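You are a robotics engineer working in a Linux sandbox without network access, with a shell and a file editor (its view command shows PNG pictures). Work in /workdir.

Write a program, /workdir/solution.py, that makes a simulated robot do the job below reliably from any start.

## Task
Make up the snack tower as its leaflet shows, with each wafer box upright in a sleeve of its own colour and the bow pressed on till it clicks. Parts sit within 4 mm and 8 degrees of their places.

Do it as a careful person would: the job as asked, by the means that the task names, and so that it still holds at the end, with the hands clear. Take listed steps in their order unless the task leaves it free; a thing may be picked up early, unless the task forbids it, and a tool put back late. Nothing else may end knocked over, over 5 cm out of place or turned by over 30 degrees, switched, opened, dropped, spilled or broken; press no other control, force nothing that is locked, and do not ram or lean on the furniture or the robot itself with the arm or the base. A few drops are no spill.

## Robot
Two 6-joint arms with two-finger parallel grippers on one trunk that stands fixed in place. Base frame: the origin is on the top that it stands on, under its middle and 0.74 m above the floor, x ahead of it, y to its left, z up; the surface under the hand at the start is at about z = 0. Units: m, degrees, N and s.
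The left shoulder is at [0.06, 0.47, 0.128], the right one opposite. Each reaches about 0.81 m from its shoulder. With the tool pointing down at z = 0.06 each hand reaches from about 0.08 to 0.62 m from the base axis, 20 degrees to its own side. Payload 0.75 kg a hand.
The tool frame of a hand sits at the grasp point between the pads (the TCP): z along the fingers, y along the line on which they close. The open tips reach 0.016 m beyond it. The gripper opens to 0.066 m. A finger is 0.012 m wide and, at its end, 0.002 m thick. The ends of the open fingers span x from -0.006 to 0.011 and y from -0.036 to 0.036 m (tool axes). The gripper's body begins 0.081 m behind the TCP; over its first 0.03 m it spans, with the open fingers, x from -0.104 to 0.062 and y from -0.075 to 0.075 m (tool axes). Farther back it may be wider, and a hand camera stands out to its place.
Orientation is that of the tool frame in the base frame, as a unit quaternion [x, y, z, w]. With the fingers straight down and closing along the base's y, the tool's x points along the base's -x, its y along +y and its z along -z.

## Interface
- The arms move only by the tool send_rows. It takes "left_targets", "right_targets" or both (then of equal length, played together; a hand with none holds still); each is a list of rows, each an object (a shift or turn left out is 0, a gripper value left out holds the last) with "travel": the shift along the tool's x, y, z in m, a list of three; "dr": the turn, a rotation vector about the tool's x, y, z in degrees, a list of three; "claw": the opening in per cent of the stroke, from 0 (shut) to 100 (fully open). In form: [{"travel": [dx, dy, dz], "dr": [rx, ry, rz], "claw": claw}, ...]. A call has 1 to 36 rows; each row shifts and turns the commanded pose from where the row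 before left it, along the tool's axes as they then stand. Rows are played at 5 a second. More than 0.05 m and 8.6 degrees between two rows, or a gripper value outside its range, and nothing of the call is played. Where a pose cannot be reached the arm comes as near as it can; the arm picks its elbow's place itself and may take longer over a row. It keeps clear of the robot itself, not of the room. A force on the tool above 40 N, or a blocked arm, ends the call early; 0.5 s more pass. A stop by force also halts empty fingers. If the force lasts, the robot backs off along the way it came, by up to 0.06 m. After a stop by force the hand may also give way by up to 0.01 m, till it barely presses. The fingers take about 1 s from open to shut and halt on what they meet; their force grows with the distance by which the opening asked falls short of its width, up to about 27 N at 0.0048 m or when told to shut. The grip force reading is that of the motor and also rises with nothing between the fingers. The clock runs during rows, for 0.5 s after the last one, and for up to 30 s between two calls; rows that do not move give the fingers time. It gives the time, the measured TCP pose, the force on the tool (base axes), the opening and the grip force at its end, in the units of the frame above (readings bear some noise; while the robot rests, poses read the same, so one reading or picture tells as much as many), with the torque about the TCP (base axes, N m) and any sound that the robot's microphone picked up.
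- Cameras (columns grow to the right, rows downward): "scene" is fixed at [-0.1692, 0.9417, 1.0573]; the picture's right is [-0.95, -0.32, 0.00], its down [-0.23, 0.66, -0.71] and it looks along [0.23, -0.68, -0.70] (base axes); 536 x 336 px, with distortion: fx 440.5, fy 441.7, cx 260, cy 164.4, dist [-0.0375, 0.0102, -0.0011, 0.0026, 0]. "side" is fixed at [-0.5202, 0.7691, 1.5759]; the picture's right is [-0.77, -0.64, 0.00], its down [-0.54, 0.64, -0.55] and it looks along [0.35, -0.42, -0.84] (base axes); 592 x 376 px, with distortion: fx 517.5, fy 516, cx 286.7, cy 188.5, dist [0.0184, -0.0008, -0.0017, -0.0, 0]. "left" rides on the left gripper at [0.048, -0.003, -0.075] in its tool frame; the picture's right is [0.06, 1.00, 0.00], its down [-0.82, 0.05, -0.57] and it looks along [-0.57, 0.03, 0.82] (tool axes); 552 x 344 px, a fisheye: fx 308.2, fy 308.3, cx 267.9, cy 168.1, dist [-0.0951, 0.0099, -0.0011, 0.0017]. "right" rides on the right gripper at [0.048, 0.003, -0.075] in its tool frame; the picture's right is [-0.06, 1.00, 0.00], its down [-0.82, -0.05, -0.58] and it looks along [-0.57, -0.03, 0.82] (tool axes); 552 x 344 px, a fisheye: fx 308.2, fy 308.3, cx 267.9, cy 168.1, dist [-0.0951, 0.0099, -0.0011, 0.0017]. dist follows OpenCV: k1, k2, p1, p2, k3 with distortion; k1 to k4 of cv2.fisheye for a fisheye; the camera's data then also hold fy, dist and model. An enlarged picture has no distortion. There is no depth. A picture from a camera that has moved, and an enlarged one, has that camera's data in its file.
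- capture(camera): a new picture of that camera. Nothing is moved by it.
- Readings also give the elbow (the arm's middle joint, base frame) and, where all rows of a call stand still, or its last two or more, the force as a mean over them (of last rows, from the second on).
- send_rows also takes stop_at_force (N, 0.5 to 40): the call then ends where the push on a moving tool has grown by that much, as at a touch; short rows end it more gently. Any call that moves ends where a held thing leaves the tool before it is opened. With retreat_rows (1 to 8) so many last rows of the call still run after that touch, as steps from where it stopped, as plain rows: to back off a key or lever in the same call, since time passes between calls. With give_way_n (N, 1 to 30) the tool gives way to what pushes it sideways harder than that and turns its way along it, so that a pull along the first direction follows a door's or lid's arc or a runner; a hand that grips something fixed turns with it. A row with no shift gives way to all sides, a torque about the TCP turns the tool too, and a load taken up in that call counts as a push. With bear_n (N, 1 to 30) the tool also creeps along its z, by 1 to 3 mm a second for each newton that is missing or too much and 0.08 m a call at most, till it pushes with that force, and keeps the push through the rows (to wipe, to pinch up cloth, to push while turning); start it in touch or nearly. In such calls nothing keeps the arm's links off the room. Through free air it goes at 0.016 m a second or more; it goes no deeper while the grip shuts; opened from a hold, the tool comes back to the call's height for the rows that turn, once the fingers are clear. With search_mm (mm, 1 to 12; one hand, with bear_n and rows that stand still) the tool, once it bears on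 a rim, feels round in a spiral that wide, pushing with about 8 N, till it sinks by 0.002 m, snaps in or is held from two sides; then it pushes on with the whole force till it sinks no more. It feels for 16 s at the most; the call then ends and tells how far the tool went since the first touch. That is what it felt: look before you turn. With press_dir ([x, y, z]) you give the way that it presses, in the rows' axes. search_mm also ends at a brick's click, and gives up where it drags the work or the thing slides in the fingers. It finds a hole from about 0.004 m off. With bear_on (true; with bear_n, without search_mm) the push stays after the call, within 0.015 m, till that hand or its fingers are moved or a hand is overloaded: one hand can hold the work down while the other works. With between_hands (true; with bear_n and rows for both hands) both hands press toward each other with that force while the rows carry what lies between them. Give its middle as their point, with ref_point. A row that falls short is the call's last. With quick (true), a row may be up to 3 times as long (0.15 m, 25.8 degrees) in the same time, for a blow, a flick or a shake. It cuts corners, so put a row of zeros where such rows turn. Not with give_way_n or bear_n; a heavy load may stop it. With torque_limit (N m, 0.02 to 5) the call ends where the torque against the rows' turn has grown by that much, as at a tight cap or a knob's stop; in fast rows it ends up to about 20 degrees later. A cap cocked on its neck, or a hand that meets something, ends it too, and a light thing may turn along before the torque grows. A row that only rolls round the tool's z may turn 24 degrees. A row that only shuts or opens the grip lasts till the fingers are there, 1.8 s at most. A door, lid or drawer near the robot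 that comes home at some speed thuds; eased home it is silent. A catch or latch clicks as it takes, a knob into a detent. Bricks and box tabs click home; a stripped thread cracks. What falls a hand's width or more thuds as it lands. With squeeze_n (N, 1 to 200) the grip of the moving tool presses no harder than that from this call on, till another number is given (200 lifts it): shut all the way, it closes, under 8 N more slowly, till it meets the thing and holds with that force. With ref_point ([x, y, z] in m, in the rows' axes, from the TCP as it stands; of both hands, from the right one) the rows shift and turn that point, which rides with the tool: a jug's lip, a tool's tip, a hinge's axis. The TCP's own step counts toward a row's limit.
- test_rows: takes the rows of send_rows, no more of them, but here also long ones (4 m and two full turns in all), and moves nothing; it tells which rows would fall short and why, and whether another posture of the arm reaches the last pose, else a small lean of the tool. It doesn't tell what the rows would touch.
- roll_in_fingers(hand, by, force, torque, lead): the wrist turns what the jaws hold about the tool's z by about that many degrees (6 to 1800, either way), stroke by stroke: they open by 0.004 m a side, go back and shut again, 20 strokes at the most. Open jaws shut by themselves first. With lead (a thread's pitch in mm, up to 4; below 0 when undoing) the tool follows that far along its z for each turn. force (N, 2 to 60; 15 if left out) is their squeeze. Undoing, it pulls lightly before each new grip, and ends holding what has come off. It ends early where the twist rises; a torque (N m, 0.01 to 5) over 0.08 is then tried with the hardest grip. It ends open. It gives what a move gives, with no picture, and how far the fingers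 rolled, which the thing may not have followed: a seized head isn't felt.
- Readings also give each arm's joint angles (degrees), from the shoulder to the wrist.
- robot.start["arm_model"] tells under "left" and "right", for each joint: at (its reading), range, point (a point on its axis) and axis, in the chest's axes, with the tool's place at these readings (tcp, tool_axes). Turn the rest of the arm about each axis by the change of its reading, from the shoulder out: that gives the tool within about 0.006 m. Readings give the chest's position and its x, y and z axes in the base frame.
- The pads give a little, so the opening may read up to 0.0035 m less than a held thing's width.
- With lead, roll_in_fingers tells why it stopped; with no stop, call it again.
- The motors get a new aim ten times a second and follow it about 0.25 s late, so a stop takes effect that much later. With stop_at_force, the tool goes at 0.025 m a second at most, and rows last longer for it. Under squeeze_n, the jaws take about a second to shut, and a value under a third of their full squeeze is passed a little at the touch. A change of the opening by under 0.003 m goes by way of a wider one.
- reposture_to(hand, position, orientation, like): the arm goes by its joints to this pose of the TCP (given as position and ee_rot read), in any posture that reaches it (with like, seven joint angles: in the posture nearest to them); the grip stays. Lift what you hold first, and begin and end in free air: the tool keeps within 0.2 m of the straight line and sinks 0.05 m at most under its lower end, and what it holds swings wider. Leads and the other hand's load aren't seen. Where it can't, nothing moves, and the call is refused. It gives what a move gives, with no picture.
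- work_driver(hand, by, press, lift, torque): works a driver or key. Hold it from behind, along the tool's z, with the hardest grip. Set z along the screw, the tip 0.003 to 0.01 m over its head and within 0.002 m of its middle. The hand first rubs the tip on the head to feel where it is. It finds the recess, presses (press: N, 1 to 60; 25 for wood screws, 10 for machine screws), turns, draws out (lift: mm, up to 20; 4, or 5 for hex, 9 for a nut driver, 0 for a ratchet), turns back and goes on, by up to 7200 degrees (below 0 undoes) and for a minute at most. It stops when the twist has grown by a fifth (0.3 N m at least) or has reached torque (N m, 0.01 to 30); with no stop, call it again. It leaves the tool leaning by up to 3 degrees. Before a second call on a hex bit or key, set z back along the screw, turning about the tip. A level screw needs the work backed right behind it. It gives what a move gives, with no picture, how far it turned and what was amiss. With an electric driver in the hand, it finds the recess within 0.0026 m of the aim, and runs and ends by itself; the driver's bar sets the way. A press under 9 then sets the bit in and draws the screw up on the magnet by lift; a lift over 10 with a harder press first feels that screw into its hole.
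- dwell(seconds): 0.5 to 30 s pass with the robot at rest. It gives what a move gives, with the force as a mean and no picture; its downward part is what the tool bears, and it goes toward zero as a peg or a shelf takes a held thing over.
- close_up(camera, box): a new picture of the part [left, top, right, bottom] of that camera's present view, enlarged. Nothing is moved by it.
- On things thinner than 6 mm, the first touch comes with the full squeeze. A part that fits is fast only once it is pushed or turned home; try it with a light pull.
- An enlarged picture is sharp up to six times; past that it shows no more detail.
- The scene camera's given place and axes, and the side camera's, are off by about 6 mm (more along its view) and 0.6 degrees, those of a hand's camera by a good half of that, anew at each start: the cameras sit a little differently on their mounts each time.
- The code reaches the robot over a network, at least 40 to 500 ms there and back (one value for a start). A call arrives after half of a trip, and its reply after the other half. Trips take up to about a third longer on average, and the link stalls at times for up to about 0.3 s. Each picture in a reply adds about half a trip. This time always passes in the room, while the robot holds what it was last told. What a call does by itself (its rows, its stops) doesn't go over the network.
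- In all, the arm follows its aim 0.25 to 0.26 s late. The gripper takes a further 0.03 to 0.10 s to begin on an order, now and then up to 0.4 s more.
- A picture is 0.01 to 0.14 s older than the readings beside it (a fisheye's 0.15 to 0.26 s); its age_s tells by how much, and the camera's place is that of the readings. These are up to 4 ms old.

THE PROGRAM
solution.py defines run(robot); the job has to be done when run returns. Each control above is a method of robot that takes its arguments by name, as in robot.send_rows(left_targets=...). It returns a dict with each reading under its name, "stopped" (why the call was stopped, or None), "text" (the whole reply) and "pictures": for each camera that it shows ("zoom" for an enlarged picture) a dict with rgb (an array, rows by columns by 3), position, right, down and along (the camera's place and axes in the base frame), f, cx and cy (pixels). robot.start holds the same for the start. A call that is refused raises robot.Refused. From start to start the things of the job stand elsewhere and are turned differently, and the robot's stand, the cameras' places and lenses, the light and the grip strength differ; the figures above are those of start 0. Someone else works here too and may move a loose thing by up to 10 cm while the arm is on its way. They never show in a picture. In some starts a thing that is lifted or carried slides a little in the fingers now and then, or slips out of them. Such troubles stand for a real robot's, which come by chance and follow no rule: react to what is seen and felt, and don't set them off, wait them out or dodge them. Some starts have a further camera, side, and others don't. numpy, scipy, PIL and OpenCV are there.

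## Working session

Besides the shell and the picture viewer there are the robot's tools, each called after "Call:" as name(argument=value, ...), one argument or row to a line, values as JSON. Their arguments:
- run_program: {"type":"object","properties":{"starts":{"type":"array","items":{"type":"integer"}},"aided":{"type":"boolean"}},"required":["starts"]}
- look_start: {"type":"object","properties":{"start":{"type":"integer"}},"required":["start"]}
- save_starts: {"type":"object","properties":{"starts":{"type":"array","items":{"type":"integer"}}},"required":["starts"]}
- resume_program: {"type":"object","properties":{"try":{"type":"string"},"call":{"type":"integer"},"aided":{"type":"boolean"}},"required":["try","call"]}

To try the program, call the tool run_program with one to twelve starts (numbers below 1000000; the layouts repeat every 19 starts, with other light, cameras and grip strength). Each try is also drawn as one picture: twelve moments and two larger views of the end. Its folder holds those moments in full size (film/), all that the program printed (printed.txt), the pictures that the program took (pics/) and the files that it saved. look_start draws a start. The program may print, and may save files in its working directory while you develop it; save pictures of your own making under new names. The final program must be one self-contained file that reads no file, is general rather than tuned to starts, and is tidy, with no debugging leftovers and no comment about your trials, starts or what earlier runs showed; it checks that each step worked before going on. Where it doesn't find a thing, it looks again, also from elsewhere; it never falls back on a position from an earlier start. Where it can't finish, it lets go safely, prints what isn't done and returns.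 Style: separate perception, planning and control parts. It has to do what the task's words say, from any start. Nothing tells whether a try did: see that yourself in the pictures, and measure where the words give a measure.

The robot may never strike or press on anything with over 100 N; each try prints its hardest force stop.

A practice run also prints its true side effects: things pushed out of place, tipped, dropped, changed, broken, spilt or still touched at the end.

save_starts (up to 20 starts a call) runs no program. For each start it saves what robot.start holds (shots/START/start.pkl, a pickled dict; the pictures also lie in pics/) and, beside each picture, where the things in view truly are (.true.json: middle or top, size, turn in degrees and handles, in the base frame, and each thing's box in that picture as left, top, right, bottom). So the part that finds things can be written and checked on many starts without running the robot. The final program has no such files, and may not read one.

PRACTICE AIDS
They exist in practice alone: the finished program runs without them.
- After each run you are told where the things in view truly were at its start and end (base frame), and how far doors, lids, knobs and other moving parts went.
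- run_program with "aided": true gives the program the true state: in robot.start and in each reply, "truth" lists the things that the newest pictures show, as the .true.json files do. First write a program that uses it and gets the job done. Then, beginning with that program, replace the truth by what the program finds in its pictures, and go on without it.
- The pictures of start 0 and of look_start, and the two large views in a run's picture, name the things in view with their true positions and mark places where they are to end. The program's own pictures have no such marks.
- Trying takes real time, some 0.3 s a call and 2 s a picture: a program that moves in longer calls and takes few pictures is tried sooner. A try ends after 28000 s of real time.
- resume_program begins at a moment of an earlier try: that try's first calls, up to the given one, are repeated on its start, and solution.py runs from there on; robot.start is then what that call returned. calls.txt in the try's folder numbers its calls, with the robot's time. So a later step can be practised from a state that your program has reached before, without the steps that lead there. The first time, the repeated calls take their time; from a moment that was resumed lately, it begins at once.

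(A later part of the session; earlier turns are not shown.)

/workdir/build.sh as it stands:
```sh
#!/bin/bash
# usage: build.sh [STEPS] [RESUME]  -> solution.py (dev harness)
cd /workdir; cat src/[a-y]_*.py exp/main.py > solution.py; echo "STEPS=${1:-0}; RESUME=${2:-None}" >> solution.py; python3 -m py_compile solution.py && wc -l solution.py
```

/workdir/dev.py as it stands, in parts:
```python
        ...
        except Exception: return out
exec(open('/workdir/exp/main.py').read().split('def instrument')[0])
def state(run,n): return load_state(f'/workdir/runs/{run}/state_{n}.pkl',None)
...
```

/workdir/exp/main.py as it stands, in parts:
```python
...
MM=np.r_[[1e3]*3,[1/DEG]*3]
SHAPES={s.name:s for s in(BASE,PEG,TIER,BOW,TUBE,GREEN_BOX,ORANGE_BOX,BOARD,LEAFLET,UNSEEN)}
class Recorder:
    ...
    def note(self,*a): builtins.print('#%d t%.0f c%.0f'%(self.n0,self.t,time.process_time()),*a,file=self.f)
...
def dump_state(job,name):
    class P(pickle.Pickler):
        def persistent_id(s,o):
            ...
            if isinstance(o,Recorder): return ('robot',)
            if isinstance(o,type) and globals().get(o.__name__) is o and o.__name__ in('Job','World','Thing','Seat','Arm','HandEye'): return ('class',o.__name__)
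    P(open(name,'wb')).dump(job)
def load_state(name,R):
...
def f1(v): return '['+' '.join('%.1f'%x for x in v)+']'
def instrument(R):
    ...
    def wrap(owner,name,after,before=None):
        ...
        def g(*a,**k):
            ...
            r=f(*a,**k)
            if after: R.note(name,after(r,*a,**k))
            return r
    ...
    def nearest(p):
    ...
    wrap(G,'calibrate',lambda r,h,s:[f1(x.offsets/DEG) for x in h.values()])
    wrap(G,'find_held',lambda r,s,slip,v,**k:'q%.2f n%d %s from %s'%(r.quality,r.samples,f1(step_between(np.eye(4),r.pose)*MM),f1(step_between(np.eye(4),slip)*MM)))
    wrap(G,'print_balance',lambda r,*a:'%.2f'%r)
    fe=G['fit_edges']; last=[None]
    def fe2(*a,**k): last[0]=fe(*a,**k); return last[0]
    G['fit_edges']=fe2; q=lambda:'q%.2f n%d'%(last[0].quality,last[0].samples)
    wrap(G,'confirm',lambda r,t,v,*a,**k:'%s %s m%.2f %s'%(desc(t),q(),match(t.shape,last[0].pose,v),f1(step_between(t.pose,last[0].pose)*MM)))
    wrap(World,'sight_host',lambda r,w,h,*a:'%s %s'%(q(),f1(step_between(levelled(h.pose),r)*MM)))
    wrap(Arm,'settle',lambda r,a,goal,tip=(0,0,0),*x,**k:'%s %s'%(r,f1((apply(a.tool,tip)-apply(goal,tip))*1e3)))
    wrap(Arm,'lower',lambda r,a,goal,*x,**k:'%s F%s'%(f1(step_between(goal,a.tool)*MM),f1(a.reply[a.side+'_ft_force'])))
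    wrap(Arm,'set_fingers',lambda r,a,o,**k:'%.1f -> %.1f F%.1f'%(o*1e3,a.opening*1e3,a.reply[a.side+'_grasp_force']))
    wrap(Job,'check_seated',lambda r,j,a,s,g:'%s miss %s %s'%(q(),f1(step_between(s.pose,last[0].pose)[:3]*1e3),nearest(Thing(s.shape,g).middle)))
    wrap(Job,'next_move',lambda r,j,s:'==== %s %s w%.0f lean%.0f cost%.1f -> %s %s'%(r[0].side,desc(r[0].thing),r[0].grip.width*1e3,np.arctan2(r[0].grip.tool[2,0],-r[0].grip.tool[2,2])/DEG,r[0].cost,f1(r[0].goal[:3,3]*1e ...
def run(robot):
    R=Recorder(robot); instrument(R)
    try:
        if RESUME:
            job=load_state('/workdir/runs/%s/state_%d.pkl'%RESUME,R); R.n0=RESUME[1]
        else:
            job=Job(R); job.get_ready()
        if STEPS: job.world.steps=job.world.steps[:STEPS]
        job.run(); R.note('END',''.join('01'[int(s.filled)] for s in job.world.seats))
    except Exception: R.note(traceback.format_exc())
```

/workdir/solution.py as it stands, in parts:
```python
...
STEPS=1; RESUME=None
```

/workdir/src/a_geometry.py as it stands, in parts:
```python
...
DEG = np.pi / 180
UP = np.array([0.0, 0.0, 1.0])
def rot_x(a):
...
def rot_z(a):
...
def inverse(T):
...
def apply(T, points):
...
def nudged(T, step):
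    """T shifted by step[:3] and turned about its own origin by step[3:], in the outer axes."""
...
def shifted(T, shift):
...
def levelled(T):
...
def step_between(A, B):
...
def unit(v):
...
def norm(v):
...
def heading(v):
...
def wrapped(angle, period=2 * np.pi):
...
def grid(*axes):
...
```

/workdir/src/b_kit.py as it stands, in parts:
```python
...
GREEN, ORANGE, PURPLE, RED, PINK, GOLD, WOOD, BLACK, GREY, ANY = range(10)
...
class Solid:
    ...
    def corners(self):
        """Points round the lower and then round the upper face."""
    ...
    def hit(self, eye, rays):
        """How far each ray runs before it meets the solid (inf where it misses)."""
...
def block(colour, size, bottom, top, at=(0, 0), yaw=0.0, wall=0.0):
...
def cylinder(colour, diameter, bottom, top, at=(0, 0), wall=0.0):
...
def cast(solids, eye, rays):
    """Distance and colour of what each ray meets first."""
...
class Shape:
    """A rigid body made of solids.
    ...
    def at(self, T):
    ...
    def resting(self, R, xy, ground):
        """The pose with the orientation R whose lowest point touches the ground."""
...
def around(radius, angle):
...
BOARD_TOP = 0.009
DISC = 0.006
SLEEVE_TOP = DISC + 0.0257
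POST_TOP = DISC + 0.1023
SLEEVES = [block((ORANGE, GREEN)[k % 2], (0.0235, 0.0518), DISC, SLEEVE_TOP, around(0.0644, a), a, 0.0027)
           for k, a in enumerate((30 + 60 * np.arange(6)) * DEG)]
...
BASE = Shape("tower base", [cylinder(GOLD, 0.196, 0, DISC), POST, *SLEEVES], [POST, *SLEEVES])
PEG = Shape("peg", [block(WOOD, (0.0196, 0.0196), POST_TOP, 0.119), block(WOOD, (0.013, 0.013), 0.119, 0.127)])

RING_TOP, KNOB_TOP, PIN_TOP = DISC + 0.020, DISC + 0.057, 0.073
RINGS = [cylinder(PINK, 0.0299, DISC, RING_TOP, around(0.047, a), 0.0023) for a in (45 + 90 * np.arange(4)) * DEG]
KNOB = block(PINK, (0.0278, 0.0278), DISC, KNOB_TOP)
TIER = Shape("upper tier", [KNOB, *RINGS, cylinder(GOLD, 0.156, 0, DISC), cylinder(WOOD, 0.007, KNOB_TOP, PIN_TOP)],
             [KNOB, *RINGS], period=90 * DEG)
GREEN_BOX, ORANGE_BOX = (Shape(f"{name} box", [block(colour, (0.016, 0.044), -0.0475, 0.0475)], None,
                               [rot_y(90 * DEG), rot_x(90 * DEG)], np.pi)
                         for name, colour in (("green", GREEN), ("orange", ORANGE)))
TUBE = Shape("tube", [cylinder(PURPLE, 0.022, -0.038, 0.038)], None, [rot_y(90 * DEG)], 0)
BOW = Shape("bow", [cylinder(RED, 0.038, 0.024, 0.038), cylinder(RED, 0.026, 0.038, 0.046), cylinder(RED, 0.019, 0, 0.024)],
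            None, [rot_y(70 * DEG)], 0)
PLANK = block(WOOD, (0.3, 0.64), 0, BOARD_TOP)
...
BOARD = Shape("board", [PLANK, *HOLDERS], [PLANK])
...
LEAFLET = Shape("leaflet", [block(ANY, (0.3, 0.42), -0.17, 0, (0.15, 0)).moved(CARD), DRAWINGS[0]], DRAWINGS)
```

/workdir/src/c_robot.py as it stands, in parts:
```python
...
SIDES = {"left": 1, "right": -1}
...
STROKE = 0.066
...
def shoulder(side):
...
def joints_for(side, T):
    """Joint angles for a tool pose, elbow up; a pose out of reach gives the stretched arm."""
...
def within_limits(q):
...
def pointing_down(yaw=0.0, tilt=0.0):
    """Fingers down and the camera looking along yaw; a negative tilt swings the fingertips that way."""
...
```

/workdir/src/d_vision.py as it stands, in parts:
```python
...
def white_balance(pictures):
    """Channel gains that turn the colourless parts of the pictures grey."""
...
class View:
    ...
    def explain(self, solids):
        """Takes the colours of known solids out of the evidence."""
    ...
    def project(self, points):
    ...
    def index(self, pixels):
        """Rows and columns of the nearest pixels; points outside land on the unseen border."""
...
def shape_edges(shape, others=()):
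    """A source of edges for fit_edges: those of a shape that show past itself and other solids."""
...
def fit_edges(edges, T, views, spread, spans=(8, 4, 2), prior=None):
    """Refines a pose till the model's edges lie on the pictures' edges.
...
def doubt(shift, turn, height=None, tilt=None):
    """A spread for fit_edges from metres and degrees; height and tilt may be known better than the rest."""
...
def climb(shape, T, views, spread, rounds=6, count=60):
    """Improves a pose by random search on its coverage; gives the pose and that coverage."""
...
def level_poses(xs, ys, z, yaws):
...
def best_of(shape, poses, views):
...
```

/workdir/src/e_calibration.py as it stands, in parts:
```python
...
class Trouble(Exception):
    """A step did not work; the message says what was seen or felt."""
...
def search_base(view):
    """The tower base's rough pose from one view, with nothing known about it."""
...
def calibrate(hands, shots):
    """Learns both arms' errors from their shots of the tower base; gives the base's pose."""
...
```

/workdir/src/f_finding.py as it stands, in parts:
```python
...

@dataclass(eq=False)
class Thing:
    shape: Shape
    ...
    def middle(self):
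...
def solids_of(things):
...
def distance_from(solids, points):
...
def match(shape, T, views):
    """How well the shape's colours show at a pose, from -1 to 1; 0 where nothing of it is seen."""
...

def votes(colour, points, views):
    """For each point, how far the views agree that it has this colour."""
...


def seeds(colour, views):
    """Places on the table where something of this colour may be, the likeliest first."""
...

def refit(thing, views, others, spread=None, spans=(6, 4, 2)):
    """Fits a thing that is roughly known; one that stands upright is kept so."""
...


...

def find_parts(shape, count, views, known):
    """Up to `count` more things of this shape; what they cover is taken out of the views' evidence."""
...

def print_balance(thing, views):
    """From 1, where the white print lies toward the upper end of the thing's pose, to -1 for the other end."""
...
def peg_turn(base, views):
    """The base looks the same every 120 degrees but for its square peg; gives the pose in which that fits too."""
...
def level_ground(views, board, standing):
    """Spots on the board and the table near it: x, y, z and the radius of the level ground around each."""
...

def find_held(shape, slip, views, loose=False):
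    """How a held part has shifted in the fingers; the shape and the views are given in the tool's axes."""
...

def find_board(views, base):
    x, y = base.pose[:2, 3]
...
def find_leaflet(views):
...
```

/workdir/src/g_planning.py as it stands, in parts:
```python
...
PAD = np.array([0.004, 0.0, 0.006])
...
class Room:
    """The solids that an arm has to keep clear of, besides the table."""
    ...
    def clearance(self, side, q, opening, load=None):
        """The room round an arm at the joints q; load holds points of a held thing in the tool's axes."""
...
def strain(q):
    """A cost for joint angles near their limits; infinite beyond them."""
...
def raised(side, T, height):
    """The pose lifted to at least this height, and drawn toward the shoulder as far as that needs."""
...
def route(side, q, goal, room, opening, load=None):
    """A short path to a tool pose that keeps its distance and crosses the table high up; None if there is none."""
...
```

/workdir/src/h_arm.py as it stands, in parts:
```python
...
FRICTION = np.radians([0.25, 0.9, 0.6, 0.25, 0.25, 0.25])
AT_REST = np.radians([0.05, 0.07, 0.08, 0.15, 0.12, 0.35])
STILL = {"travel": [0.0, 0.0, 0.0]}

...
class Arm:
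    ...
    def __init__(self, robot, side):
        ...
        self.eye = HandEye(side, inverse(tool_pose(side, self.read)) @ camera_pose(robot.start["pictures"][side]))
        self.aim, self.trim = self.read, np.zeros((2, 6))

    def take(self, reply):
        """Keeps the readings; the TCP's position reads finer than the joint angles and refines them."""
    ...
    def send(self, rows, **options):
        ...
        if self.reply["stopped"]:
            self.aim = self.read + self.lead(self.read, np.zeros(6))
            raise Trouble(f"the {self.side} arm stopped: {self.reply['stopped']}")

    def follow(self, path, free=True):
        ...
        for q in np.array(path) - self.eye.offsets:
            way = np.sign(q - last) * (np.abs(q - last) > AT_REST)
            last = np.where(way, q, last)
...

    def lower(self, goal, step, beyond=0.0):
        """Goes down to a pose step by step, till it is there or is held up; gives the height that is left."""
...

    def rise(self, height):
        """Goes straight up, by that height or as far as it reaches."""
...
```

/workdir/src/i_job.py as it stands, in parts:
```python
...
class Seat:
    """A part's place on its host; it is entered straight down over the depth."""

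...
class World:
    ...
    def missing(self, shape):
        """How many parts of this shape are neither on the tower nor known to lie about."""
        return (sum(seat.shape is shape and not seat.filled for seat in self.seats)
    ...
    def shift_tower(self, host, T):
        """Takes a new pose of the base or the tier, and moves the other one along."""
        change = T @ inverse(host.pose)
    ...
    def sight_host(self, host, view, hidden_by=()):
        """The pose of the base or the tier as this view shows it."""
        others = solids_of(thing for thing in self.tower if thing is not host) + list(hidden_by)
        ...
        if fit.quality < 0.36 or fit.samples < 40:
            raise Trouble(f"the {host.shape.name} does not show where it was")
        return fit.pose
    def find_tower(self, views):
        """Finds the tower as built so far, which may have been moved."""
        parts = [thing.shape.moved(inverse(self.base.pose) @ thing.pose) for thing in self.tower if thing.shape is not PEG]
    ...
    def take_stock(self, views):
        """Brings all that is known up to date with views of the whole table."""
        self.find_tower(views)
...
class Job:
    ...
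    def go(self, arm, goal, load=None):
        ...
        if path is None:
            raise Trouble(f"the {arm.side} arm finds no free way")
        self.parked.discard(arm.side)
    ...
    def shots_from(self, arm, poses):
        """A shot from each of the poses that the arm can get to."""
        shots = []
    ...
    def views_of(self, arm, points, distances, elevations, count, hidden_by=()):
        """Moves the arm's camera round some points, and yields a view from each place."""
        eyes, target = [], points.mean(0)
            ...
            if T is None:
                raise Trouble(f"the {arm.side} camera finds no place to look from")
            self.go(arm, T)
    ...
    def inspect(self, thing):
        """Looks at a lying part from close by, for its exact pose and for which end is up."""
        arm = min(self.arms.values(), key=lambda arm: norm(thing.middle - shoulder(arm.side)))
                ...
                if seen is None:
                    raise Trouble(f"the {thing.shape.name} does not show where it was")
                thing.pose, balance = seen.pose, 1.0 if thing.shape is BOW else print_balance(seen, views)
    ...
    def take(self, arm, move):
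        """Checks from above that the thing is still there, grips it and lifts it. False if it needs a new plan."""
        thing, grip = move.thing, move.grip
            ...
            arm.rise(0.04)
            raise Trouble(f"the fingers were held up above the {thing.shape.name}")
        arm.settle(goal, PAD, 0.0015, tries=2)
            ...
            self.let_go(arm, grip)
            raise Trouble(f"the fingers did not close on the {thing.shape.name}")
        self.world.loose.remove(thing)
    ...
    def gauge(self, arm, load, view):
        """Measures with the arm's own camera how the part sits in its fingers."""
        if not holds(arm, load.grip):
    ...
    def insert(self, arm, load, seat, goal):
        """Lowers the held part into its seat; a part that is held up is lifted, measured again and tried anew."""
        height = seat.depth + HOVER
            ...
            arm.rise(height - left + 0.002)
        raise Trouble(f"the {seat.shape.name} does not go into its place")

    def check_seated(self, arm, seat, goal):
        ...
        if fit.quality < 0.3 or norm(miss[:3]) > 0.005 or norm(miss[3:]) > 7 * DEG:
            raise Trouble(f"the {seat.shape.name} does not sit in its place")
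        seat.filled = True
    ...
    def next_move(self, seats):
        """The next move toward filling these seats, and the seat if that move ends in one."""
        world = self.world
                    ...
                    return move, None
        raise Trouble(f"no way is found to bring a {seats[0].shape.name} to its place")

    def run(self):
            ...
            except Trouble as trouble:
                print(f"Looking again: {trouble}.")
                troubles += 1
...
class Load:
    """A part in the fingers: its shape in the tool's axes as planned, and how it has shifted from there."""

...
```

View /workdir/v/m.png

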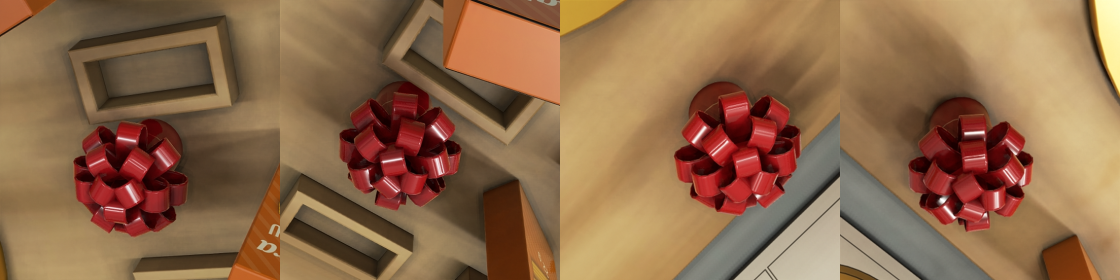

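```bash
cd /workdir && python3 - <<'EOF'
import re
def sub(f,a,b,cnt=1):
    s=open(f).read(); assert a in s,(f,a); open(f,'w').write(s.replace(a,b,cnt))
# --- kit
sub('src/b_kit.py','''DISC = 0.006
SLEEVE_TOP = DISC + 0.0257
POST_TOP = DISC + 0.1023''','''DISC, SLEEVE_TOP, POST_TOP = 0.008, 0.0337, 0.1103''')
sub('src/b_kit.py','''RING_TOP, KNOB_TOP, PIN_TOP = DISC + 0.020, DISC + 0.057, 0.073
RINGS = [cylinder(PINK, 0.0299, DISC, RING_TOP, around(0.047, a), 0.0023) for a in (45 + 90 * np.arange(4)) * DEG]
KNOB = block(PINK, (0.0278, 0.0278), DISC, KNOB_TOP)
TIER = Shape("upper tier", [KNOB, *RINGS, cylinder(GOLD, 0.156, 0, DISC), cylinder(WOOD, 0.007, KNOB_TOP, PIN_TOP)],''','''TRAY, RING_TOP, KNOB_TOP, PIN_TOP = 0.006, 0.026, 0.063, 0.073
RINGS = [cylinder(PINK, 0.0299, TRAY, RING_TOP, around(0.047, a), 0.0023) for a in (45 + 90 * np.arange(4)) * DEG]
KNOB = block(PINK, (0.0278, 0.0278), TRAY, KNOB_TOP)
TIER = Shape("upper tier", [KNOB, *RINGS, cylinder(GOLD, 0.156, 0, TRAY), cylinder(WOOD, 0.007, KNOB_TOP, PIN_TOP)],''')
sub('src/b_kit.py','POST_TOP, 0.119), block(WOOD, (0.013, 0.013), 0.119, 0.127)','POST_TOP, 0.121), block(WOOD, (0.013, 0.013), 0.121, 0.127)')
# --- finding
sub('src/f_finding.py','''def votes(colour''','''def open_match(thing, views, others):
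    """Like match, but only for those faces that no other thing hides."""
    points, normals = apply(thing.pose, thing.shape.points), thing.shape.normals @ thing.pose[:3, :3].T
    solids, gain, area = thing.solids + solids_of(other for other in others if other is not thing), 0.0, 1e-4
    for view in views:
        rays = unit(points - view.eye)
        shows = cast(solids, view.eye, rays)[0] > np.linalg.norm(points - view.eye, axis=1) - 0.002
        evidence = view.evidence[(*view.index(view.project(points)), thing.shape.colours)]
        weighted = shows * np.maximum(-(rays * normals).sum(1), 0) * evidence
        gain, area = gain + weighted.sum(), area + np.abs(weighted).sum()
    return gain / area


def votes(colour''')
s=open('src/f_finding.py').read()
a=s.index('def refit('); b=s.index('def find_parts(')
s=s[:a]+'''def refit(thing, views, others, height=0.002, prior=None):
    """Fits a thing that is roughly known; one that stands upright is kept so, and near its height."""
    near = [other for other in others if norm(other.middle - thing.middle) < 0.2 and other.shape not in (BOARD, LEAFLET)]
    upright = thing.pose[2, 2] > 0.998
    spread = doubt(0.005, 8, height, 0.4) if upright else doubt(0.005, 8, 0.002, 5)
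    return fit_edges(shape_edges(thing.shape, solids_of(near)), thing.pose, views, spread, (6, 4, 2),
                     levelled(thing.pose) if upright else None)


def nearest_views(views, point):
    return sorted((view for view in views if view.shows(point)), key=lambda view: norm(view.eye - point))[:8]


def confirm(thing, views, others, height=0.002):
    """The thing as the views show it near its known pose, or None if they do not."""
    others = [other for other in others if other is not thing]
    starts = [thing.pose] + [climb(thing.shape, thing.pose, views, doubt(shift, turn, 0, 0), 7, 80)[0]
                             for shift, turn in ((0.003, 4), (0.008, 12))]
    fit = max((refit(replace(thing, pose=T), views, others, height) for T in starts), key=lambda fit: fit.quality)
    seen = replace(thing, pose=fit.pose)
    return seen if fit.quality > 0.36 and open_match(seen, views, others) > 0.3 else None


'''+s[b:]
s=s.replace('def refit(thing, views, others, height=0.002, prior=None)','def refit(thing, views, others, height=0.002)')
a=s.index('def find_held('); b=s.index('def find_board(')
s=s[:a]+'''def held_edges(shape, behind):
    """A source of edges for fit_edges, without the outline where something of the same colour lies behind it."""
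    alike = [replace(solid, half=solid.half + 0.004, wall=0.0) for solid in behind if solid.colour == shape.colour]

    def edges(view, T):
        points, directions, colours = shape_edges(shape)(view, T)
        backed = np.isfinite([solid.hit(view.eye, unit(points - view.eye)) for solid in alike]).any(0)
        keep = ~(backed & (colours == shape.colour).any(1) & (colours == ANY).any(1))
        return points[keep], directions[keep], colours[keep]
    return edges


def find_held(shape, slip, views, behind, spread):
    """How a held part has shifted in the fingers; all is given in the tool's axes.

    It is first looked for within the spread of its last slip, and then ever farther along and round the pads.
    """
    edges = held_edges(shape, behind)
    best = fit_edges(edges, slip, views, spread, (10, 6, 3, 2))
    for size, enough in ((1, 0.7), (3, 0.45)):
        if best.quality < enough:
            wide = np.maximum(spread, size * np.array([0.004, 0, 0.004, 0, 6 * DEG, 0]))
            start = climb(shape, slip, views, wide, rounds=8 + size, count=100 * size)[0]
            fit = fit_edges(edges, start, views, wide, (10, 6, 3, 2), slip)
            best = fit if fit.quality > best.quality + 0.1 else best
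    return best


'''+s[b:]
open('src/f_finding.py','w').write(s)
# --- arm
sub('src/h_arm.py','''AT_REST = np.radians([0.05, 0.07, 0.08, 0.15, 0.12, 0.35])''','''AT_REST = np.radians([0.05, 0.07, 0.08, 0.15, 0.12, 0.35])
LEFT_ALONE = np.radians([0.17, 0.14, 0.14, 0.22, 0.15, 0.4])''')
sub('src/h_arm.py','''        self.aim, self.trim = self.read, np.zeros((2, 6))

    def take''','''        self.aim, self.trim, self.load = self.read, np.zeros((2, 6)), None

    def take''')
sub('src/h_arm.py','''            self.aim = self.read + self.lead(self.read, np.zeros(6))
''','''            self.aim = self.read
''')
sub('src/h_arm.py','(np.abs(q - last) > AT_REST)','(np.abs(q - last) > (AT_REST if free else LEFT_ALONE))')
s=open('src/h_arm.py').read()
a=s.index('    def lower('); b=s.index('    def rise(')
s=s[:a]+'''    def lower(self, height, step, beyond=0.0):
        """Goes straight down to a height step by step, till it is there or is held up; gives what is left."""
        start = self.tool
        depth = start[2, 3] - height + beyond
        for down in np.linspace(0, depth, int(abs(depth) / step) + 2)[1:]:
            self.follow([joints_for(self.side, shifted(start, -UP * down))], free=False)
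            if self.tool[2, 3] - (start[2, 3] - down) > 0.0045:
                break
        return self.tool[2, 3] - height

'''+s[b:]
open('src/h_arm.py','w').write(s)
# --- planning
sub('src/g_planning.py','''@dataclass(eq=False)
class Grip:''','''def outlook(side, q, view, points, need, room, random):
    """A tool pose from which the camera of this view shows the points that need it most, and how well it shows each."""
    mount, options = inverse(view.tool) @ view.pose, []
    chance = need * (np.linalg.norm(points - shoulder(side), axis=1) < 0.65)
    for target in random.choice(points, 250, p=chance / chance.sum()):
        T = sighting_pose(mount, target, *random.uniform([0.27, 50 * DEG, -np.pi, -np.pi], [0.38, 85 * DEG, np.pi, np.pi]))
        joints, moved = joints_for(side, T), view.moved(T @ inverse(view.tool))
        if within_limits(joints):
            shown = moved.shows(points) * np.minimum(1, 0.36 / np.linalg.norm(points - moved.eye, axis=1)) ** 3
            options.append((need @ shown / (3 + strain(joints) + 0.3 * np.abs(joints - q).max()), T, joints, moved.eye, shown))
    for _, T, joints, eye, shown in sorted(options, key=lambda option: -option[0]):
        if room.clearance(side, joints, STROKE) > 0.02:
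            return T, shown
    return None, np.zeros(len(points))


@dataclass(eq=False)
class Grip:''')
sub('src/g_planning.py','T, joints, moved.eye, shown))','T, joints, shown))')
sub('src/g_planning.py','for _, T, joints, eye, shown in','for _, T, joints, shown in')
open('src/g_planning.py','a').write('''

def plan_setting_down(side, thing, grip, things, ground):
    """A pose on the ground nearby for a thing that is in the fingers, upright if it can be; or None."""
    room, shape = Room(solids_of(things)), thing.shape
    for R in shape.rests:
        radius = np.linalg.norm((shape.corners @ R.T)[:, :2], axis=1).max() + 0.003
        for spot in good_spots(thing, room, ground, radius, [side], 0.42):
            poses = [T for yaw in np.arange(0, 360, 22.5) * DEG
                     for T in turns(shape, shape.resting(rot_z(yaw) @ R, spot[:2], spot[2]))]
            place = best_hold(side, grip, poses, room, grip.release, (0.001, 0.03), 0.001)[1]
            if place is not None and distance_from(room.solids, apply(place, shape.corners) + UP * 0.02).min() > 0.005:
                return place
    return None
''')
EOF
cat > src/i_world.py <<'EOF'


# ======================================================================
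# Perception: what is known of the tower and the table
# ======================================================================

HOVER = 0.006
LOW_THINGS = block(ANY, (1.0, 1.3), 0, 0.14, (0.3, 0))
FAR_THINGS = block(ANY, (0.4, 0.7), 0, 0.28, (0.7, 0))


@dataclass(eq=False)
class Seat:
    """A part's place on its host; it is entered straight down over the depth."""

    shape: Shape
    host: Thing
    local: np.ndarray
    depth: float
    filled: bool = False

    @property
    def pose(self):
        return self.host.pose @ self.local

    @property
    def rises(self):
        return 0.002, self.depth + HOVER

    def miss(self, T):
        """How far a part at T is from sitting here: metres and radians."""
        local = inverse(self.pose) @ T
        turn = abs(wrapped(heading(local[:, 0]), self.shape.period)) if self.shape.period else 0.0
        return norm(local[:3, 3]), max(turn, np.arccos(min(1, local[2, 2])))


def seat_in(socket, shape, host):
    return Seat(shape, host, socket.frame @ pose(UP * (shape.top - socket.half[2])), 2 * socket.half[2])


class World:
    """The tower with its seats in the leaflet's order, the loose parts and the things around them."""

    def __init__(self):
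        self.base, self.tier = Thing(BASE, np.eye(4)), Thing(TIER, np.eye(4))
        self.steps = [
            [seat_in(sleeve, GREEN_BOX if sleeve.colour == GREEN else ORANGE_BOX, self.base) for sleeve in SLEEVES],
            [Seat(TIER, self.base, pose(UP * POST_TOP), PEG.top - POST_TOP)],
            [Seat(BOW, self.tier, pose(UP * KNOB_TOP), PIN_TOP - KNOB_TOP)],
            [seat_in(ring, TUBE, self.tier) for ring in RINGS],
        ]
        self.seats, self.tier_seat = sum(self.steps, []), self.steps[1][0]
        self.loose, self.board, self.leaflet, self.ground = [], None, None, None

    @property
    def open_seats(self):
        """The empty seats of the first step that is not finished."""
        return next(filter(None, ([seat for seat in step if not seat.filled] for step in self.steps)), [])

    @property
    def placed(self):
        return {seat: self.tier if seat is self.tier_seat else Thing(seat.shape, seat.pose)
                for seat in self.seats if seat.filled}

    @property
    def tower(self):
        return [self.base, Thing(PEG, self.base.pose), *self.placed.values()]

    @property
    def things(self):
        return [*self.tower, *filter(None, (self.board, self.leaflet)), *self.loose] if self.board else []

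    @property
    def tower_top(self):
        return max(solid.corners[:, 2].max() for solid in solids_of(self.tower))

    @property
    def unsure(self):
        """The space that things may take up while it is not known where they are."""
        tower = [cylinder(ANY, 0.3, 0, self.tower_top, self.base.pose[:2, 3])] if self.board else []
        return [LOW_THINGS] + tower + [FAR_THINGS] * (self.leaflet is None)

    def missing(self, shape):
        """How many parts of this shape are neither on the tower nor known to lie about."""
        return (sum(seat.shape is shape and not seat.filled for seat in self.seats)
                - sum(thing.shape is shape for thing in self.loose))

    def grounded(self, thing):
        """A standing thing, set level on the board or the table if it seems to be near that."""
        ground = BOARD_TOP * (PLANK.distance(apply(inverse(self.board.pose), thing.pose[:3, 3]) * [1, 1, 0]) < 0.001)
        T = thing.shape.resting(levelled(thing.pose)[:3, :3], thing.pose[:2, 3], ground)
        return replace(thing, pose=T) if thing.pose[2, 2] > 0.998 and abs(T[2, 3] - thing.pose[2, 3]) < 0.006 else thing

    def shift_tower(self, host, T):
        """Takes a new pose of the base or the tier, and moves the other one along."""
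        change = T @ inverse(host.pose)
        self.base.pose, self.tier.pose = change @ self.base.pose, change @ self.tier.pose

    def sight_host(self, host, view, hidden_by=()):
        """The pose of the base or the tier as this view shows it."""
        others = solids_of(thing for thing in self.tower if thing is not host) + list(hidden_by)
        fit = fit_edges(shape_edges(host.shape, others), host.pose, [view], doubt(0.004, 2, 0.002, 0.5),
                        (12, 8, 5, 3, 2), levelled(host.pose))
        if fit.quality < 0.36 or fit.samples < 40:
            raise Trouble(f"the {host.shape.name} does not show where it was")
        return fit.pose

    def find_tower(self, views):
        """Finds the tower as built so far, which may have been moved."""
        solids = [solid.moved(inverse(self.base.pose)) for thing in self.tower if thing.shape is not PEG
                  for solid in thing.solids]
        whole = Shape("tower", solids, [solid for solid in solids if solid.colour not in (GOLD, WOOD)])
        x, y, yaw = *self.base.pose[:2, 3], heading(self.base.pose[:, 0])
        views, near = nearest_views(views, self.base.middle), np.arange(-0.12, 0.121, 0.015)

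        def fit_from(T):
            return fit_edges(shape_edges(whole), T, views, doubt(0.005, 4, 0.0003, 0.1), (10, 6, 3, 2))

        fit = fit_from(pose([x, y, BOARD_TOP], rot_z(yaw)))
        if fit.quality < 0.42:
            poses = level_poses(x + near, y + near, BOARD_TOP, yaw + np.radians([-40, -20, 0, 20, 40]))
            start = climb(whole, best_of(whole, poses, views[:4]), views, doubt(0.008, 8, 0, 0))[0]
            fit = max(fit, fit_from(start), key=lambda fit: fit.quality)
        if fit.quality < 0.3:
            raise Trouble("the tower does not show")
        self.shift_tower(self.base, fit.pose)

    def take_stock(self, views):
        """Brings all that is known up to date with views of the whole table."""
        self.find_tower(views)
        for seat, thing in self.placed.items():
            others = [other for other in self.tower if norm(other.pose - thing.pose) > 1e-9]
            seat.filled = open_match(thing, nearest_views(views, thing.middle), others) > -0.4
        for view in views:
            view.explain(solids_of(self.tower))
        self.board, leaflet = Thing(BOARD, find_board(views, self.base).pose), find_leaflet(views)
        self.leaflet = Thing(LEAFLET, leaflet.pose) if leaflet.quality > 0.35 else self.leaflet
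        kept = [confirm(thing, nearest_views(views, thing.middle), self.things, 0.0007) for thing in self.loose]
        self.loose = [self.grounded(thing) for thing in kept if thing]
        for view in views:
            view.explain(solids_of(self.loose))
        for seat in self.open_seats:
            thing = confirm(Thing(seat.shape, seat.pose), nearest_views(views, seat.pose[:3, 3]), self.things)
            if thing and seat.shape is not BOW and self.missing(seat.shape) and self.accept(seat, thing.pose):
                for view in views:
                    view.explain(thing.solids)
        for shape in GRIPS:
            self.loose += map(self.grounded, find_parts(shape, self.missing(shape), views, self.things))
        self.ground = level_ground(views, self.board, [thing for thing in self.loose if not thing.lying])

    def accept(self, seat, T):
        """Counts a seat as filled if a part at T sits in it."""
        distance, angle = seat.miss(T)
        seat.filled = distance < 0.005 and angle < 8 * DEG
        if seat.filled and seat is self.tier_seat:
            self.tier.pose = T
        return seat.filled

    def leads(self, views):
        """Places where the colour of a missing part shows."""
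        places = [seed for shape in GRIPS if self.missing(shape) for seed in seeds(shape.colour, views)[:4]]
        return np.reshape(places, (-1, 3))
EOF
rm src/i_job.py; cat > src/j_job.py <<'EOF'


# ======================================================================
# Control: the steps of the job
# ======================================================================

# Poses from which the left camera first looks over its half of the table: x, y, z, yaw and tilt. The right mirrors them.
FIRST_LOOKS = [(0.22, 0.17, 0.28, -75, 5), (0.14, 0.14, 0.3, 150, 15), (0.38, 0.14, 0.3, 60, 15), (0.08, 0.2, 0.3, 30, 15),
               (0.08, 0.26, 0.3, 0, 30), (0.14, 0.38, 0.3, -90, 0), (0.44, 0.38, 0.3, -90, 15), (0.44, 0.38, 0.3, 150, 30)]
# Views of the tower base for calibration: elevation, azimuth off the shoulder's direction, and roll.
CALIBRATION = [(70, 0, 80), (62, -55, 0), (55, 0, 0), (62, 55, 0), (70, 0, -80), (76, 0, -150)]
SQUEEZE = {GREEN_BOX: 12, ORANGE_BOX: 12, TUBE: 12, TIER: 20, BOW: 15}
# Sideways shifts for the successive tries at a seat.
TRIES = np.array([(0, 0, 0), (0, 0, 0), (0, 0, 0), (1, 0, 0), (-1, 0, 0), (0, 1, 0), (0, -1, 0), (0, 0, 0)]) * 0.0012
JUST_GRIPPED = np.r_[0.003, 0.0007, 0.003, np.radians([0.7, 1.5, 0.7])]
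CARRIED = np.r_[0.002, 0.0002, 0.004, np.radians([0.2, 1, 0.2])]


class Load:
    """A part in the fingers: its shape in the tool's axes as planned, and how it has shifted from there."""

    def __init__(self, move, tool):
        self.kind, self.origin, self.planned = move.thing.shape, move.start, move.grip
        self.shape = self.kind.moved(inverse(move.grip.tool))
        step = step_between(np.eye(4), inverse(tool) @ move.start @ move.grip.tool)
        self.slip = nudged(np.eye(4), step * [1, 0, 1, 0, 1, 0])

    @property
    def grip(self):
        return replace(self.planned, tool=self.planned.tool @ inverse(self.slip))

    @property
    def points(self):
        return apply(self.slip, np.concatenate([self.shape.corners, self.shape.points]))

    @property
    def foot(self):
        return apply(inverse(self.grip.tool), UP * self.kind.bottom)

    def thing(self, tool):
        return Thing(self.kind, tool @ inverse(self.grip.tool))


def holds(arm, grip):
    return -0.006 < arm.opening - grip.width < 0.004


class Job:
    def __init__(self, robot):
        self.world = World()
        self.arms = {side: Arm(robot, side) for side in SIDES}
        self.parked, self.random = set(), np.random.default_rng(0)
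        self.unsure, self.leads = self.world.unsure, np.empty((0, 3))

    # ---- Moving about

    def other(self, arm):
        return next(other for other in self.arms.values() if other is not arm)

    def room(self, arm):
        other = self.other(arm)
        carried = other.load.thing(other.tool).solids if other.load else []
        return Room(solids_of(self.world.things) + self.unsure + other.solids + carried)

    def go(self, arm, goal):
        path = route(arm.side, arm.joints, goal, self.room(arm), arm.opening, arm.load.points if arm.load else None)
        if path is None:
            raise Trouble(f"the {arm.side} arm finds no free way")
        self.parked.discard(arm.side)
        arm.follow(path)

    def park(self, arm):
        if arm.side not in self.parked:
            self.go(arm, pose([0.25, 0.45 * SIDES[arm.side], 0.3], pointing_down()))
            self.parked.add(arm.side)

    def clear_hands(self):
        """Sets down what is still held, and brings both hands open to their resting places."""
        for arm in sorted(self.arms.values(), key=lambda arm: arm.load is not None):
            if arm.load and holds(arm, arm.load.grip):
                self.set_aside(arm)
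            arm.load = None
            self.park(arm)
            arm.synchronise(arm.read)
            arm.set_fingers(STROKE)

    def shots_from(self, arm, poses):
        """A shot from each of the poses that the arm can get to."""
        shots = []
        for T in poses:
            q = joints_for(arm.side, T)
            if within_limits(q) and self.room(arm).clearance(arm.side, q, arm.opening) > 0.015:
                self.go(arm, T)
                shots.append(arm.shoot())
        return shots

    def views_of(self, arm, points, distances, elevations, count):
        """Moves the arm's camera round some points, and yields a view from each place."""
        eyes, target = [], points.mean(0)
        for _ in range(count):
            T = viewpoint(arm.side, arm.joints, arm.eye.mount, target, points, self.room(arm), distances, elevations, eyes)
            if T is None:
                raise Trouble(f"the {arm.side} camera finds no place to look from")
            self.go(arm, T)
            eyes.append(apply(T, arm.eye.mount[:3, 3]))
            yield arm.look()

    # ---- Looking over the table

    def look_over_table(self):
        """Finds the tower and the loose parts; where some are missing, it looks once more from other places."""
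        self.clear_hands()
        self.unsure = self.world.unsure
        try:
            views = self.survey() if self.world.board else self.first_survey()
            self.world.take_stock(views)
            self.leads = self.world.leads(views)
            if any(map(self.world.missing, GRIPS)):
                views = views[::2] + self.survey()
                self.world.take_stock(views)
                self.leads = self.world.leads(views)
        finally:
            self.unsure = [] if self.world.board else self.world.unsure

    def first_survey(self):
        """Calibrates both arms on the tower base, and gives views of the whole table."""
        near, wide = {}, {}
        for side, arm in self.arms.items():
            mirror, wander = SIDES[side], self.random.normal(size=5) * [0.01, 0.01, 0, 4, 2]
            first, *rest = [pose([x, y * mirror, z], pointing_down(yaw * mirror * DEG, tilt * DEG))
                            for x, y, z, yaw, tilt in FIRST_LOOKS + wander]
            self.go(arm, first)
            near[side] = [arm.shoot()]
            arm.eye.gains = white_balance([near[side][0].picture])
            target = search_base(arm.eye.view(near[side][0]))[:3, 3] + UP * 0.03
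            facing = heading(target - shoulder(side))
            near[side] += self.shots_from(arm, [
                sighting_pose(arm.eye.mount, target, 0.29, elevation, facing + azimuth * mirror, roll * mirror)
                for elevation, azimuth, roll in np.radians(CALIBRATION)])
            wide[side] = self.shots_from(arm, rest)
            self.park(arm)
        base = calibrate({side: arm.eye for side, arm in self.arms.items()}, near)
        views = [arm.eye.view(shot) for side, arm in self.arms.items() for shot in near[side][::2] + wide[side]]
        self.world.base.pose = peg_turn(base, nearest_views(views, base[:3, 3] + UP * POST_TOP))
        return views

    def survey(self):
        """Views that cover the table anew, above all the tower and the places where parts are or may be."""
        table = grid(np.arange(-0.1, 0.61, 0.04), np.arange(-0.52, 0.53, 0.04), [0.02])
        marked = np.array([*self.leads, *(thing.middle for thing in self.world.tower + self.world.loose)])
        points, need = np.concatenate([table, marked]), np.r_[np.ones(len(table)), np.full(len(marked), 12.0)]
        need[len(table):len(table) + len(self.leads)] = 60
        views = []
        for side, arm in self.arms.items():
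            own = need * np.where(points[:, 1] * SIDES[side] > -0.1, 1, 0.1)
            views.append(arm.look())
            for _ in range(8):
                T, shown = outlook(side, arm.joints, views[-1], points, own, self.room(arm), self.random)
                views += map(arm.eye.view, self.shots_from(arm, [] if T is None else [T]))
                own, need = own * (1 - 0.6 * shown), need * (1 - 0.4 * shown)
            self.park(arm)
        return views

    def inspect(self, thing):
        """Looks at a lying part from close by, for its exact pose and for which end is up."""
        arm = min(self.arms.values(), key=lambda arm: norm(thing.middle - shoulder(arm.side)))
        self.park(self.other(arm))
        arm.set_fingers(STROKE)
        top = apply(thing.pose, thing.shape.points)
        views, balance = [], 0.0
        for view in self.views_of(arm, top[top[:, 2] > thing.middle[2]] + UP * 0.012, (0.17, 0.21, 0.25), (50, 65), 4):
            views.append(view)
            if len(views) > 1:
                seen = confirm(thing, views, self.world.things)
                if seen is None:
                    raise Trouble(f"the {thing.shape.name} does not show where it was")
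                thing.pose, balance = seen.pose, 1.0 if thing.shape is BOW else print_balance(seen, views)
                if abs(balance) > 0.25:
                    break
        thing.pose, thing.inspected = thing.pose @ pose(R=rot_x(np.pi * (balance < 0))), True

    # ---- Taking and putting down

    def take(self, arm, move):
        """Checks from above that the thing is still there, grips it and lifts it. False if it needs a new plan."""
        thing, grip = move.thing, move.grip
        self.park(self.other(arm))
        self.go(arm, raised(arm.side, move.start @ grip.tool, (move.start @ grip.tool)[2, 3] + 0.05))
        arm.set_fingers(grip.opening)
        seen = confirm(replace(thing, pose=move.start), [arm.look()], [t for t in self.world.things if t is not thing])
        if seen is None:
            raise Trouble(f"the {thing.shape.name} does not show where it was")
        change, thing.pose, move.start = step_between(move.start, seen.pose), seen.pose, seen.pose
        if norm(change[:3]) > 0.01 or norm(change[3:]) > 15 * DEG:
            return False
        goal = seen.pose @ grip.tool
        arm.settle(shifted(goal, UP * 0.028), PAD, 0.002)
        if arm.lower(goal[2, 3], 0.012) > 0.006:
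            arm.rise(0.04)
            raise Trouble(f"the fingers were held up above the {thing.shape.name}")
        arm.settle(goal, PAD, 0.0015, tries=2)
        arm.set_fingers(0, squeeze_n=SQUEEZE[thing.shape])
        if not holds(arm, grip):
            self.let_go(arm, grip)
            raise Trouble(f"the fingers did not close on the {thing.shape.name}")
        self.world.loose.remove(thing)
        arm.load = Load(move, arm.tool)
        arm.rise(0.03)
        self.gauge(arm, arm.look(), JUST_GRIPPED)
        return True

    def let_go(self, arm, grip):
        arm.set_fingers(max(grip.release, arm.opening + 0.008))
        arm.load = None
        arm.rise(0.045)

    def gauge(self, arm, view, spread=CARRIED):
        """Measures with the arm's own camera how the part sits in its fingers."""
        load, inward = arm.load, inverse(view.tool)
        if not holds(arm, load.grip):
            raise Trouble(f"the {load.kind.name} slipped out of the fingers")
        behind = [solid.moved(inward) for solid in solids_of(self.world.things)]
        fit = find_held(load.shape, load.slip, [view.moved(inward)], behind, spread)
        if fit.quality < 0.25:
            raise Trouble(f"the {load.kind.name} does not show in the fingers")
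        load.slip = fit.pose

    def put_down(self, arm, place, careful=True):
        """Sets the held part on the ground at a pose."""
        load = arm.load
        self.go(arm, shifted(place @ load.grip.tool, UP * 0.025))
        if careful:
            self.gauge(arm, arm.look())
        tool = place @ load.grip.tool
        arm.settle(shifted(tool, UP * 0.012), tolerance=0.002)
        arm.lower(tool[2, 3], 0.004, beyond=0.002 if careful else 0.008)
        self.let_go(arm, load.grip)
        self.world.loose.append(Thing(load.kind, place, inspected=True))

    def set_aside(self, arm):
        """Puts a part that could not be fitted down on a free spot, or else back where it was."""
        load = arm.load
        place = plan_setting_down(arm.side, load.thing(arm.tool), load.grip, self.world.things, self.world.ground)
        self.put_down(arm, load.origin if place is None else place, careful=False)

    # ---- Fitting a part to the tower

    def sight_from_hand(self, arm, seat):
        """Measures the host and the held part with the arm's own camera."""
        view = arm.look()
        self.world.shift_tower(seat.host, self.world.sight_host(seat.host, view, arm.load.thing(arm.tool).solids))
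        self.gauge(arm, view)

    def sight_from_side(self, arm, seat):
        """Measures a part that hides its seat against the host, with the other arm's camera."""
        load, helper = arm.load, self.other(arm)
        self.gauge(arm, arm.look())
        held = load.thing(arm.tool)
        points = apply(held.pose, held.shape.corners)
        points = points[points[:, 2] < points[:, 2].min() + 0.01] - UP * 0.004
        helper.set_fingers(STROKE)
        views = []
        for view in self.views_of(helper, points, (0.2, 0.24, 0.28), (18, 28, 38), 2):
            seen = self.world.sight_host(seat.host, view, held.solids + arm.solids)
            views.append(view.moved(inverse(arm.tool) @ seat.host.pose @ inverse(seen)))
        load.slip = find_held(load.shape, load.slip, views, [], doubt(0.003, 2)).pose

    def insert(self, arm, seat, local):
        """Lowers the held part into its seat; a part that is held up is lifted, measured again and tried anew."""
        load, height = arm.load, seat.depth + HOVER
        sight = self.sight_from_side if seat.shape in (TIER, BOW) else self.sight_from_hand

        def seating():
            return seat.host.pose @ local @ load.grip.tool

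        if sight == self.sight_from_hand:
            self.go(arm, raised(arm.side, seating(), self.world.tower_top + 0.015 + load.foot[2]))
            sight(arm, seat)
        self.go(arm, shifted(seating(), UP * (height + 0.004)))
        for shift in TRIES:
            sight(arm, seat)
            tool, before = shifted(seating(), shift), arm.tool
            arm.settle(shifted(tool, UP * height), load.foot)
            if norm((apply(before, load.foot) - apply(tool, load.foot))[:2]) > 0.007:
                continue
            if arm.lower(tool[2, 3], 0.004, beyond=0.002) < 0.006:
                self.gauge(arm, arm.look())
                if arm.tool[2, 3] - seating()[2, 3] < 0.006:
                    return
            arm.rise(seating()[2, 3] + height + 0.002 - arm.tool[2, 3])
        raise Trouble(f"the {seat.shape.name} does not go into its place")

    def check_seated(self, arm, seat, local):
        view, world = arm.look(), self.world
        if seat.shape is not TIER:
            world.shift_tower(seat.host, world.sight_host(seat.host, view, seat.shape.at(seat.pose)))
        fit = fit_edges(shape_edges(seat.shape, solids_of(world.tower)), seat.host.pose @ local, [view], doubt(0.003, 3))
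        if fit.quality < 0.3 or not world.accept(seat, fit.pose):
            raise Trouble(f"the {seat.shape.name} does not sit in its place")

    def carry_out(self, move, seat):
        arm = self.arms[move.side]
        if not self.take(arm, move):
            return
        if seat is None:
            return self.put_down(arm, move.goal)
        local = inverse(seat.host.pose) @ move.goal
        self.insert(arm, seat, local)
        if seat.shape is BOW:
            self.press(arm)
        self.let_go(arm, move.grip)
        self.park(self.other(arm))
        self.check_seated(arm, seat, local)

    def press(self, arm):
        start = arm.tool
        for down in np.arange(0.003, 0.025, 0.003):
            arm.follow([joints_for(arm.side, shifted(start, -UP * down))], free=False)
            print("press", down, arm.tool[2, 3] - start[2, 3], arm.reply[arm.side + "_ft_force"])
        arm.follow([arm.joints], free=False)

    # ---- Deciding what to do next

    def next_move(self, seats):
        """The next move toward filling these seats, and the seat if that move ends in one."""
        world = self.world
        parts = [thing for thing in world.loose if any(seat.shape is thing.shape for seat in seats)]
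        places = {shape: [seat.pose for seat in seats if seat.shape is shape] for shape in GRIPS}
        rises = seats[0].rises
        for least in (0.0, -0.003):
            moves = [plan_fitting([thing], places[thing.shape], rises, world.things, least) for thing in parts]
            if any(moves):
                move = min(filter(None, moves), key=lambda move: move.cost)
                return move, min(seats, key=lambda seat: norm((seat.pose - move.goal)[:3, 3]))
            for thing in parts:
                if thing.lying and not thing.inspected:
                    self.inspect(thing)
                move = plan_standing(thing, places[thing.shape], rises, world.things, world.ground, least)
                if thing.lying and not move:
                    move = plan_laying(thing, world.things, world.ground, least)
                if move:
                    return move, None
        raise Trouble(f"no way is found to bring a {seats[0].shape.name} to its place")

    def run(self, stale=True):
        """Works through the leaflet's steps, and looks over the table anew whenever one goes wrong."""
        troubles = 0
        while troubles < 6 and self.world.open_seats:
            try:
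                if stale:
                    self.look_over_table()
                    stale = False
                else:
                    self.carry_out(*self.next_move(self.world.open_seats))
            except Trouble as trouble:
                print(f"Looking again: {trouble}.")
                troubles, stale = troubles + 1, True
        self.clear_hands()
EOF
python3 - <<'EOF'
def sub(f,a,b,cnt=1):
    s=open(f).read(); assert a in s,(f,a); open(f,'w').write(s.replace(a,b,cnt))
f='/workdir/exp/main.py'
sub(f,',BOARD,LEAFLET,UNSEEN)',',BOARD,LEAFLET)')
sub(f,"'Seat','Arm','HandEye')","'Seat','Arm','HandEye','Load')")
sub(f,"lambda r,s,slip,v,**k:","lambda r,s,slip,v,*a,**k:")
sub(f,"""wrap(Arm,'lower',lambda r,a,goal,*x,**k:'%s F%s'%(f1(step_between(goal,a.tool)*MM),f1(a.reply[a.side+'_ft_force'])))""","""st=[None]
    wrap(Arm,'lower',lambda r,a,goal,*x,**k:'left %.1f drift %s F%s'%(r*1e3,f1(step_between(st[0],a.tool)[:2]*1e3),f1(a.reply[a.side+'_ft_force'])),lambda a,*x,**k:st.__setitem__(0,a.tool))""")
sub(f,"""    wrap(G,'confirm',lambda r,t,v,*a,**k:'%s %s m%.2f %s'%(desc(t),q(),match(t.shape,last[0].pose,v),f1(step_between(t.pose,last[0].pose)*MM)))""",
"""    rf=G['refit']; fits=[]
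    def rf2(*a,**k): fits.append(rf(*a,**k)); return fits[-1]
    G['refit']=rf2
    def conf(r,t,v,*a,**k):
        f=max(fits,key=lambda f:f.quality)
        return None if len(v)>4 and (r is not None or t.middle[2]>.06) else '%s %s q%.2f n%d %s'%(desc(t),r is not None,f.quality,f.samples,f1(step_between(t.pose,f.pose)*MM))
    wrap(G,'confirm',conf,lambda *a,**k:fits.clear())""")
sub(f,"            if after: R.note(name,after(r,*a,**k))","            msg=after(r,*a,**k) if after else None\n            if msg: R.note(name,msg)")
sub(f,"nearest(Thing(s.shape,g).middle)","nearest(Thing(s.shape,s.pose).middle)")
sub(f,"wrap(Arm,'set_fingers',lambda r,a,o,**k:'%.1f","wrap(Arm,'set_fingers',lambda r,a,o,**k:o==0 and '%.1f")
sub(f,"lambda r,a,goal,tip=(0,0,0),*x,**k:'%s %s'%","lambda r,a,goal,tip=(0,0,0),*x,**k:not r and '%s %s'%")
s=open(f).read(); a=s.index('def run(robot)')
s=s[:a]+'''def run(robot):
    R=Recorder(robot); instrument(R)
    try:
        if RESUME:
            job=load_state('/workdir/runs/%s/state_%d.pkl'%RESUME,R); R.n0=RESUME[1]
        else:
            job=Job(R)
        if STEPS: job.world.steps=[job.world.steps[i] for i in STEPS]
        job.run(not RESUME); R.note('END',''.join('01'[int(s.filled)] for s in job.world.seats))
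    except Exception: R.note(traceback.format_exc())
'''
open(f,'w').write(s)
EOF
cd /workdir; grep -n "opening=STROKE" src/g_planning.py; ./build.sh
```

```text
120:def viewpoint(side, q, mount, target, points, room, distances, elevations, avoid=(), opening=STROKE):
2039 solution.py
```

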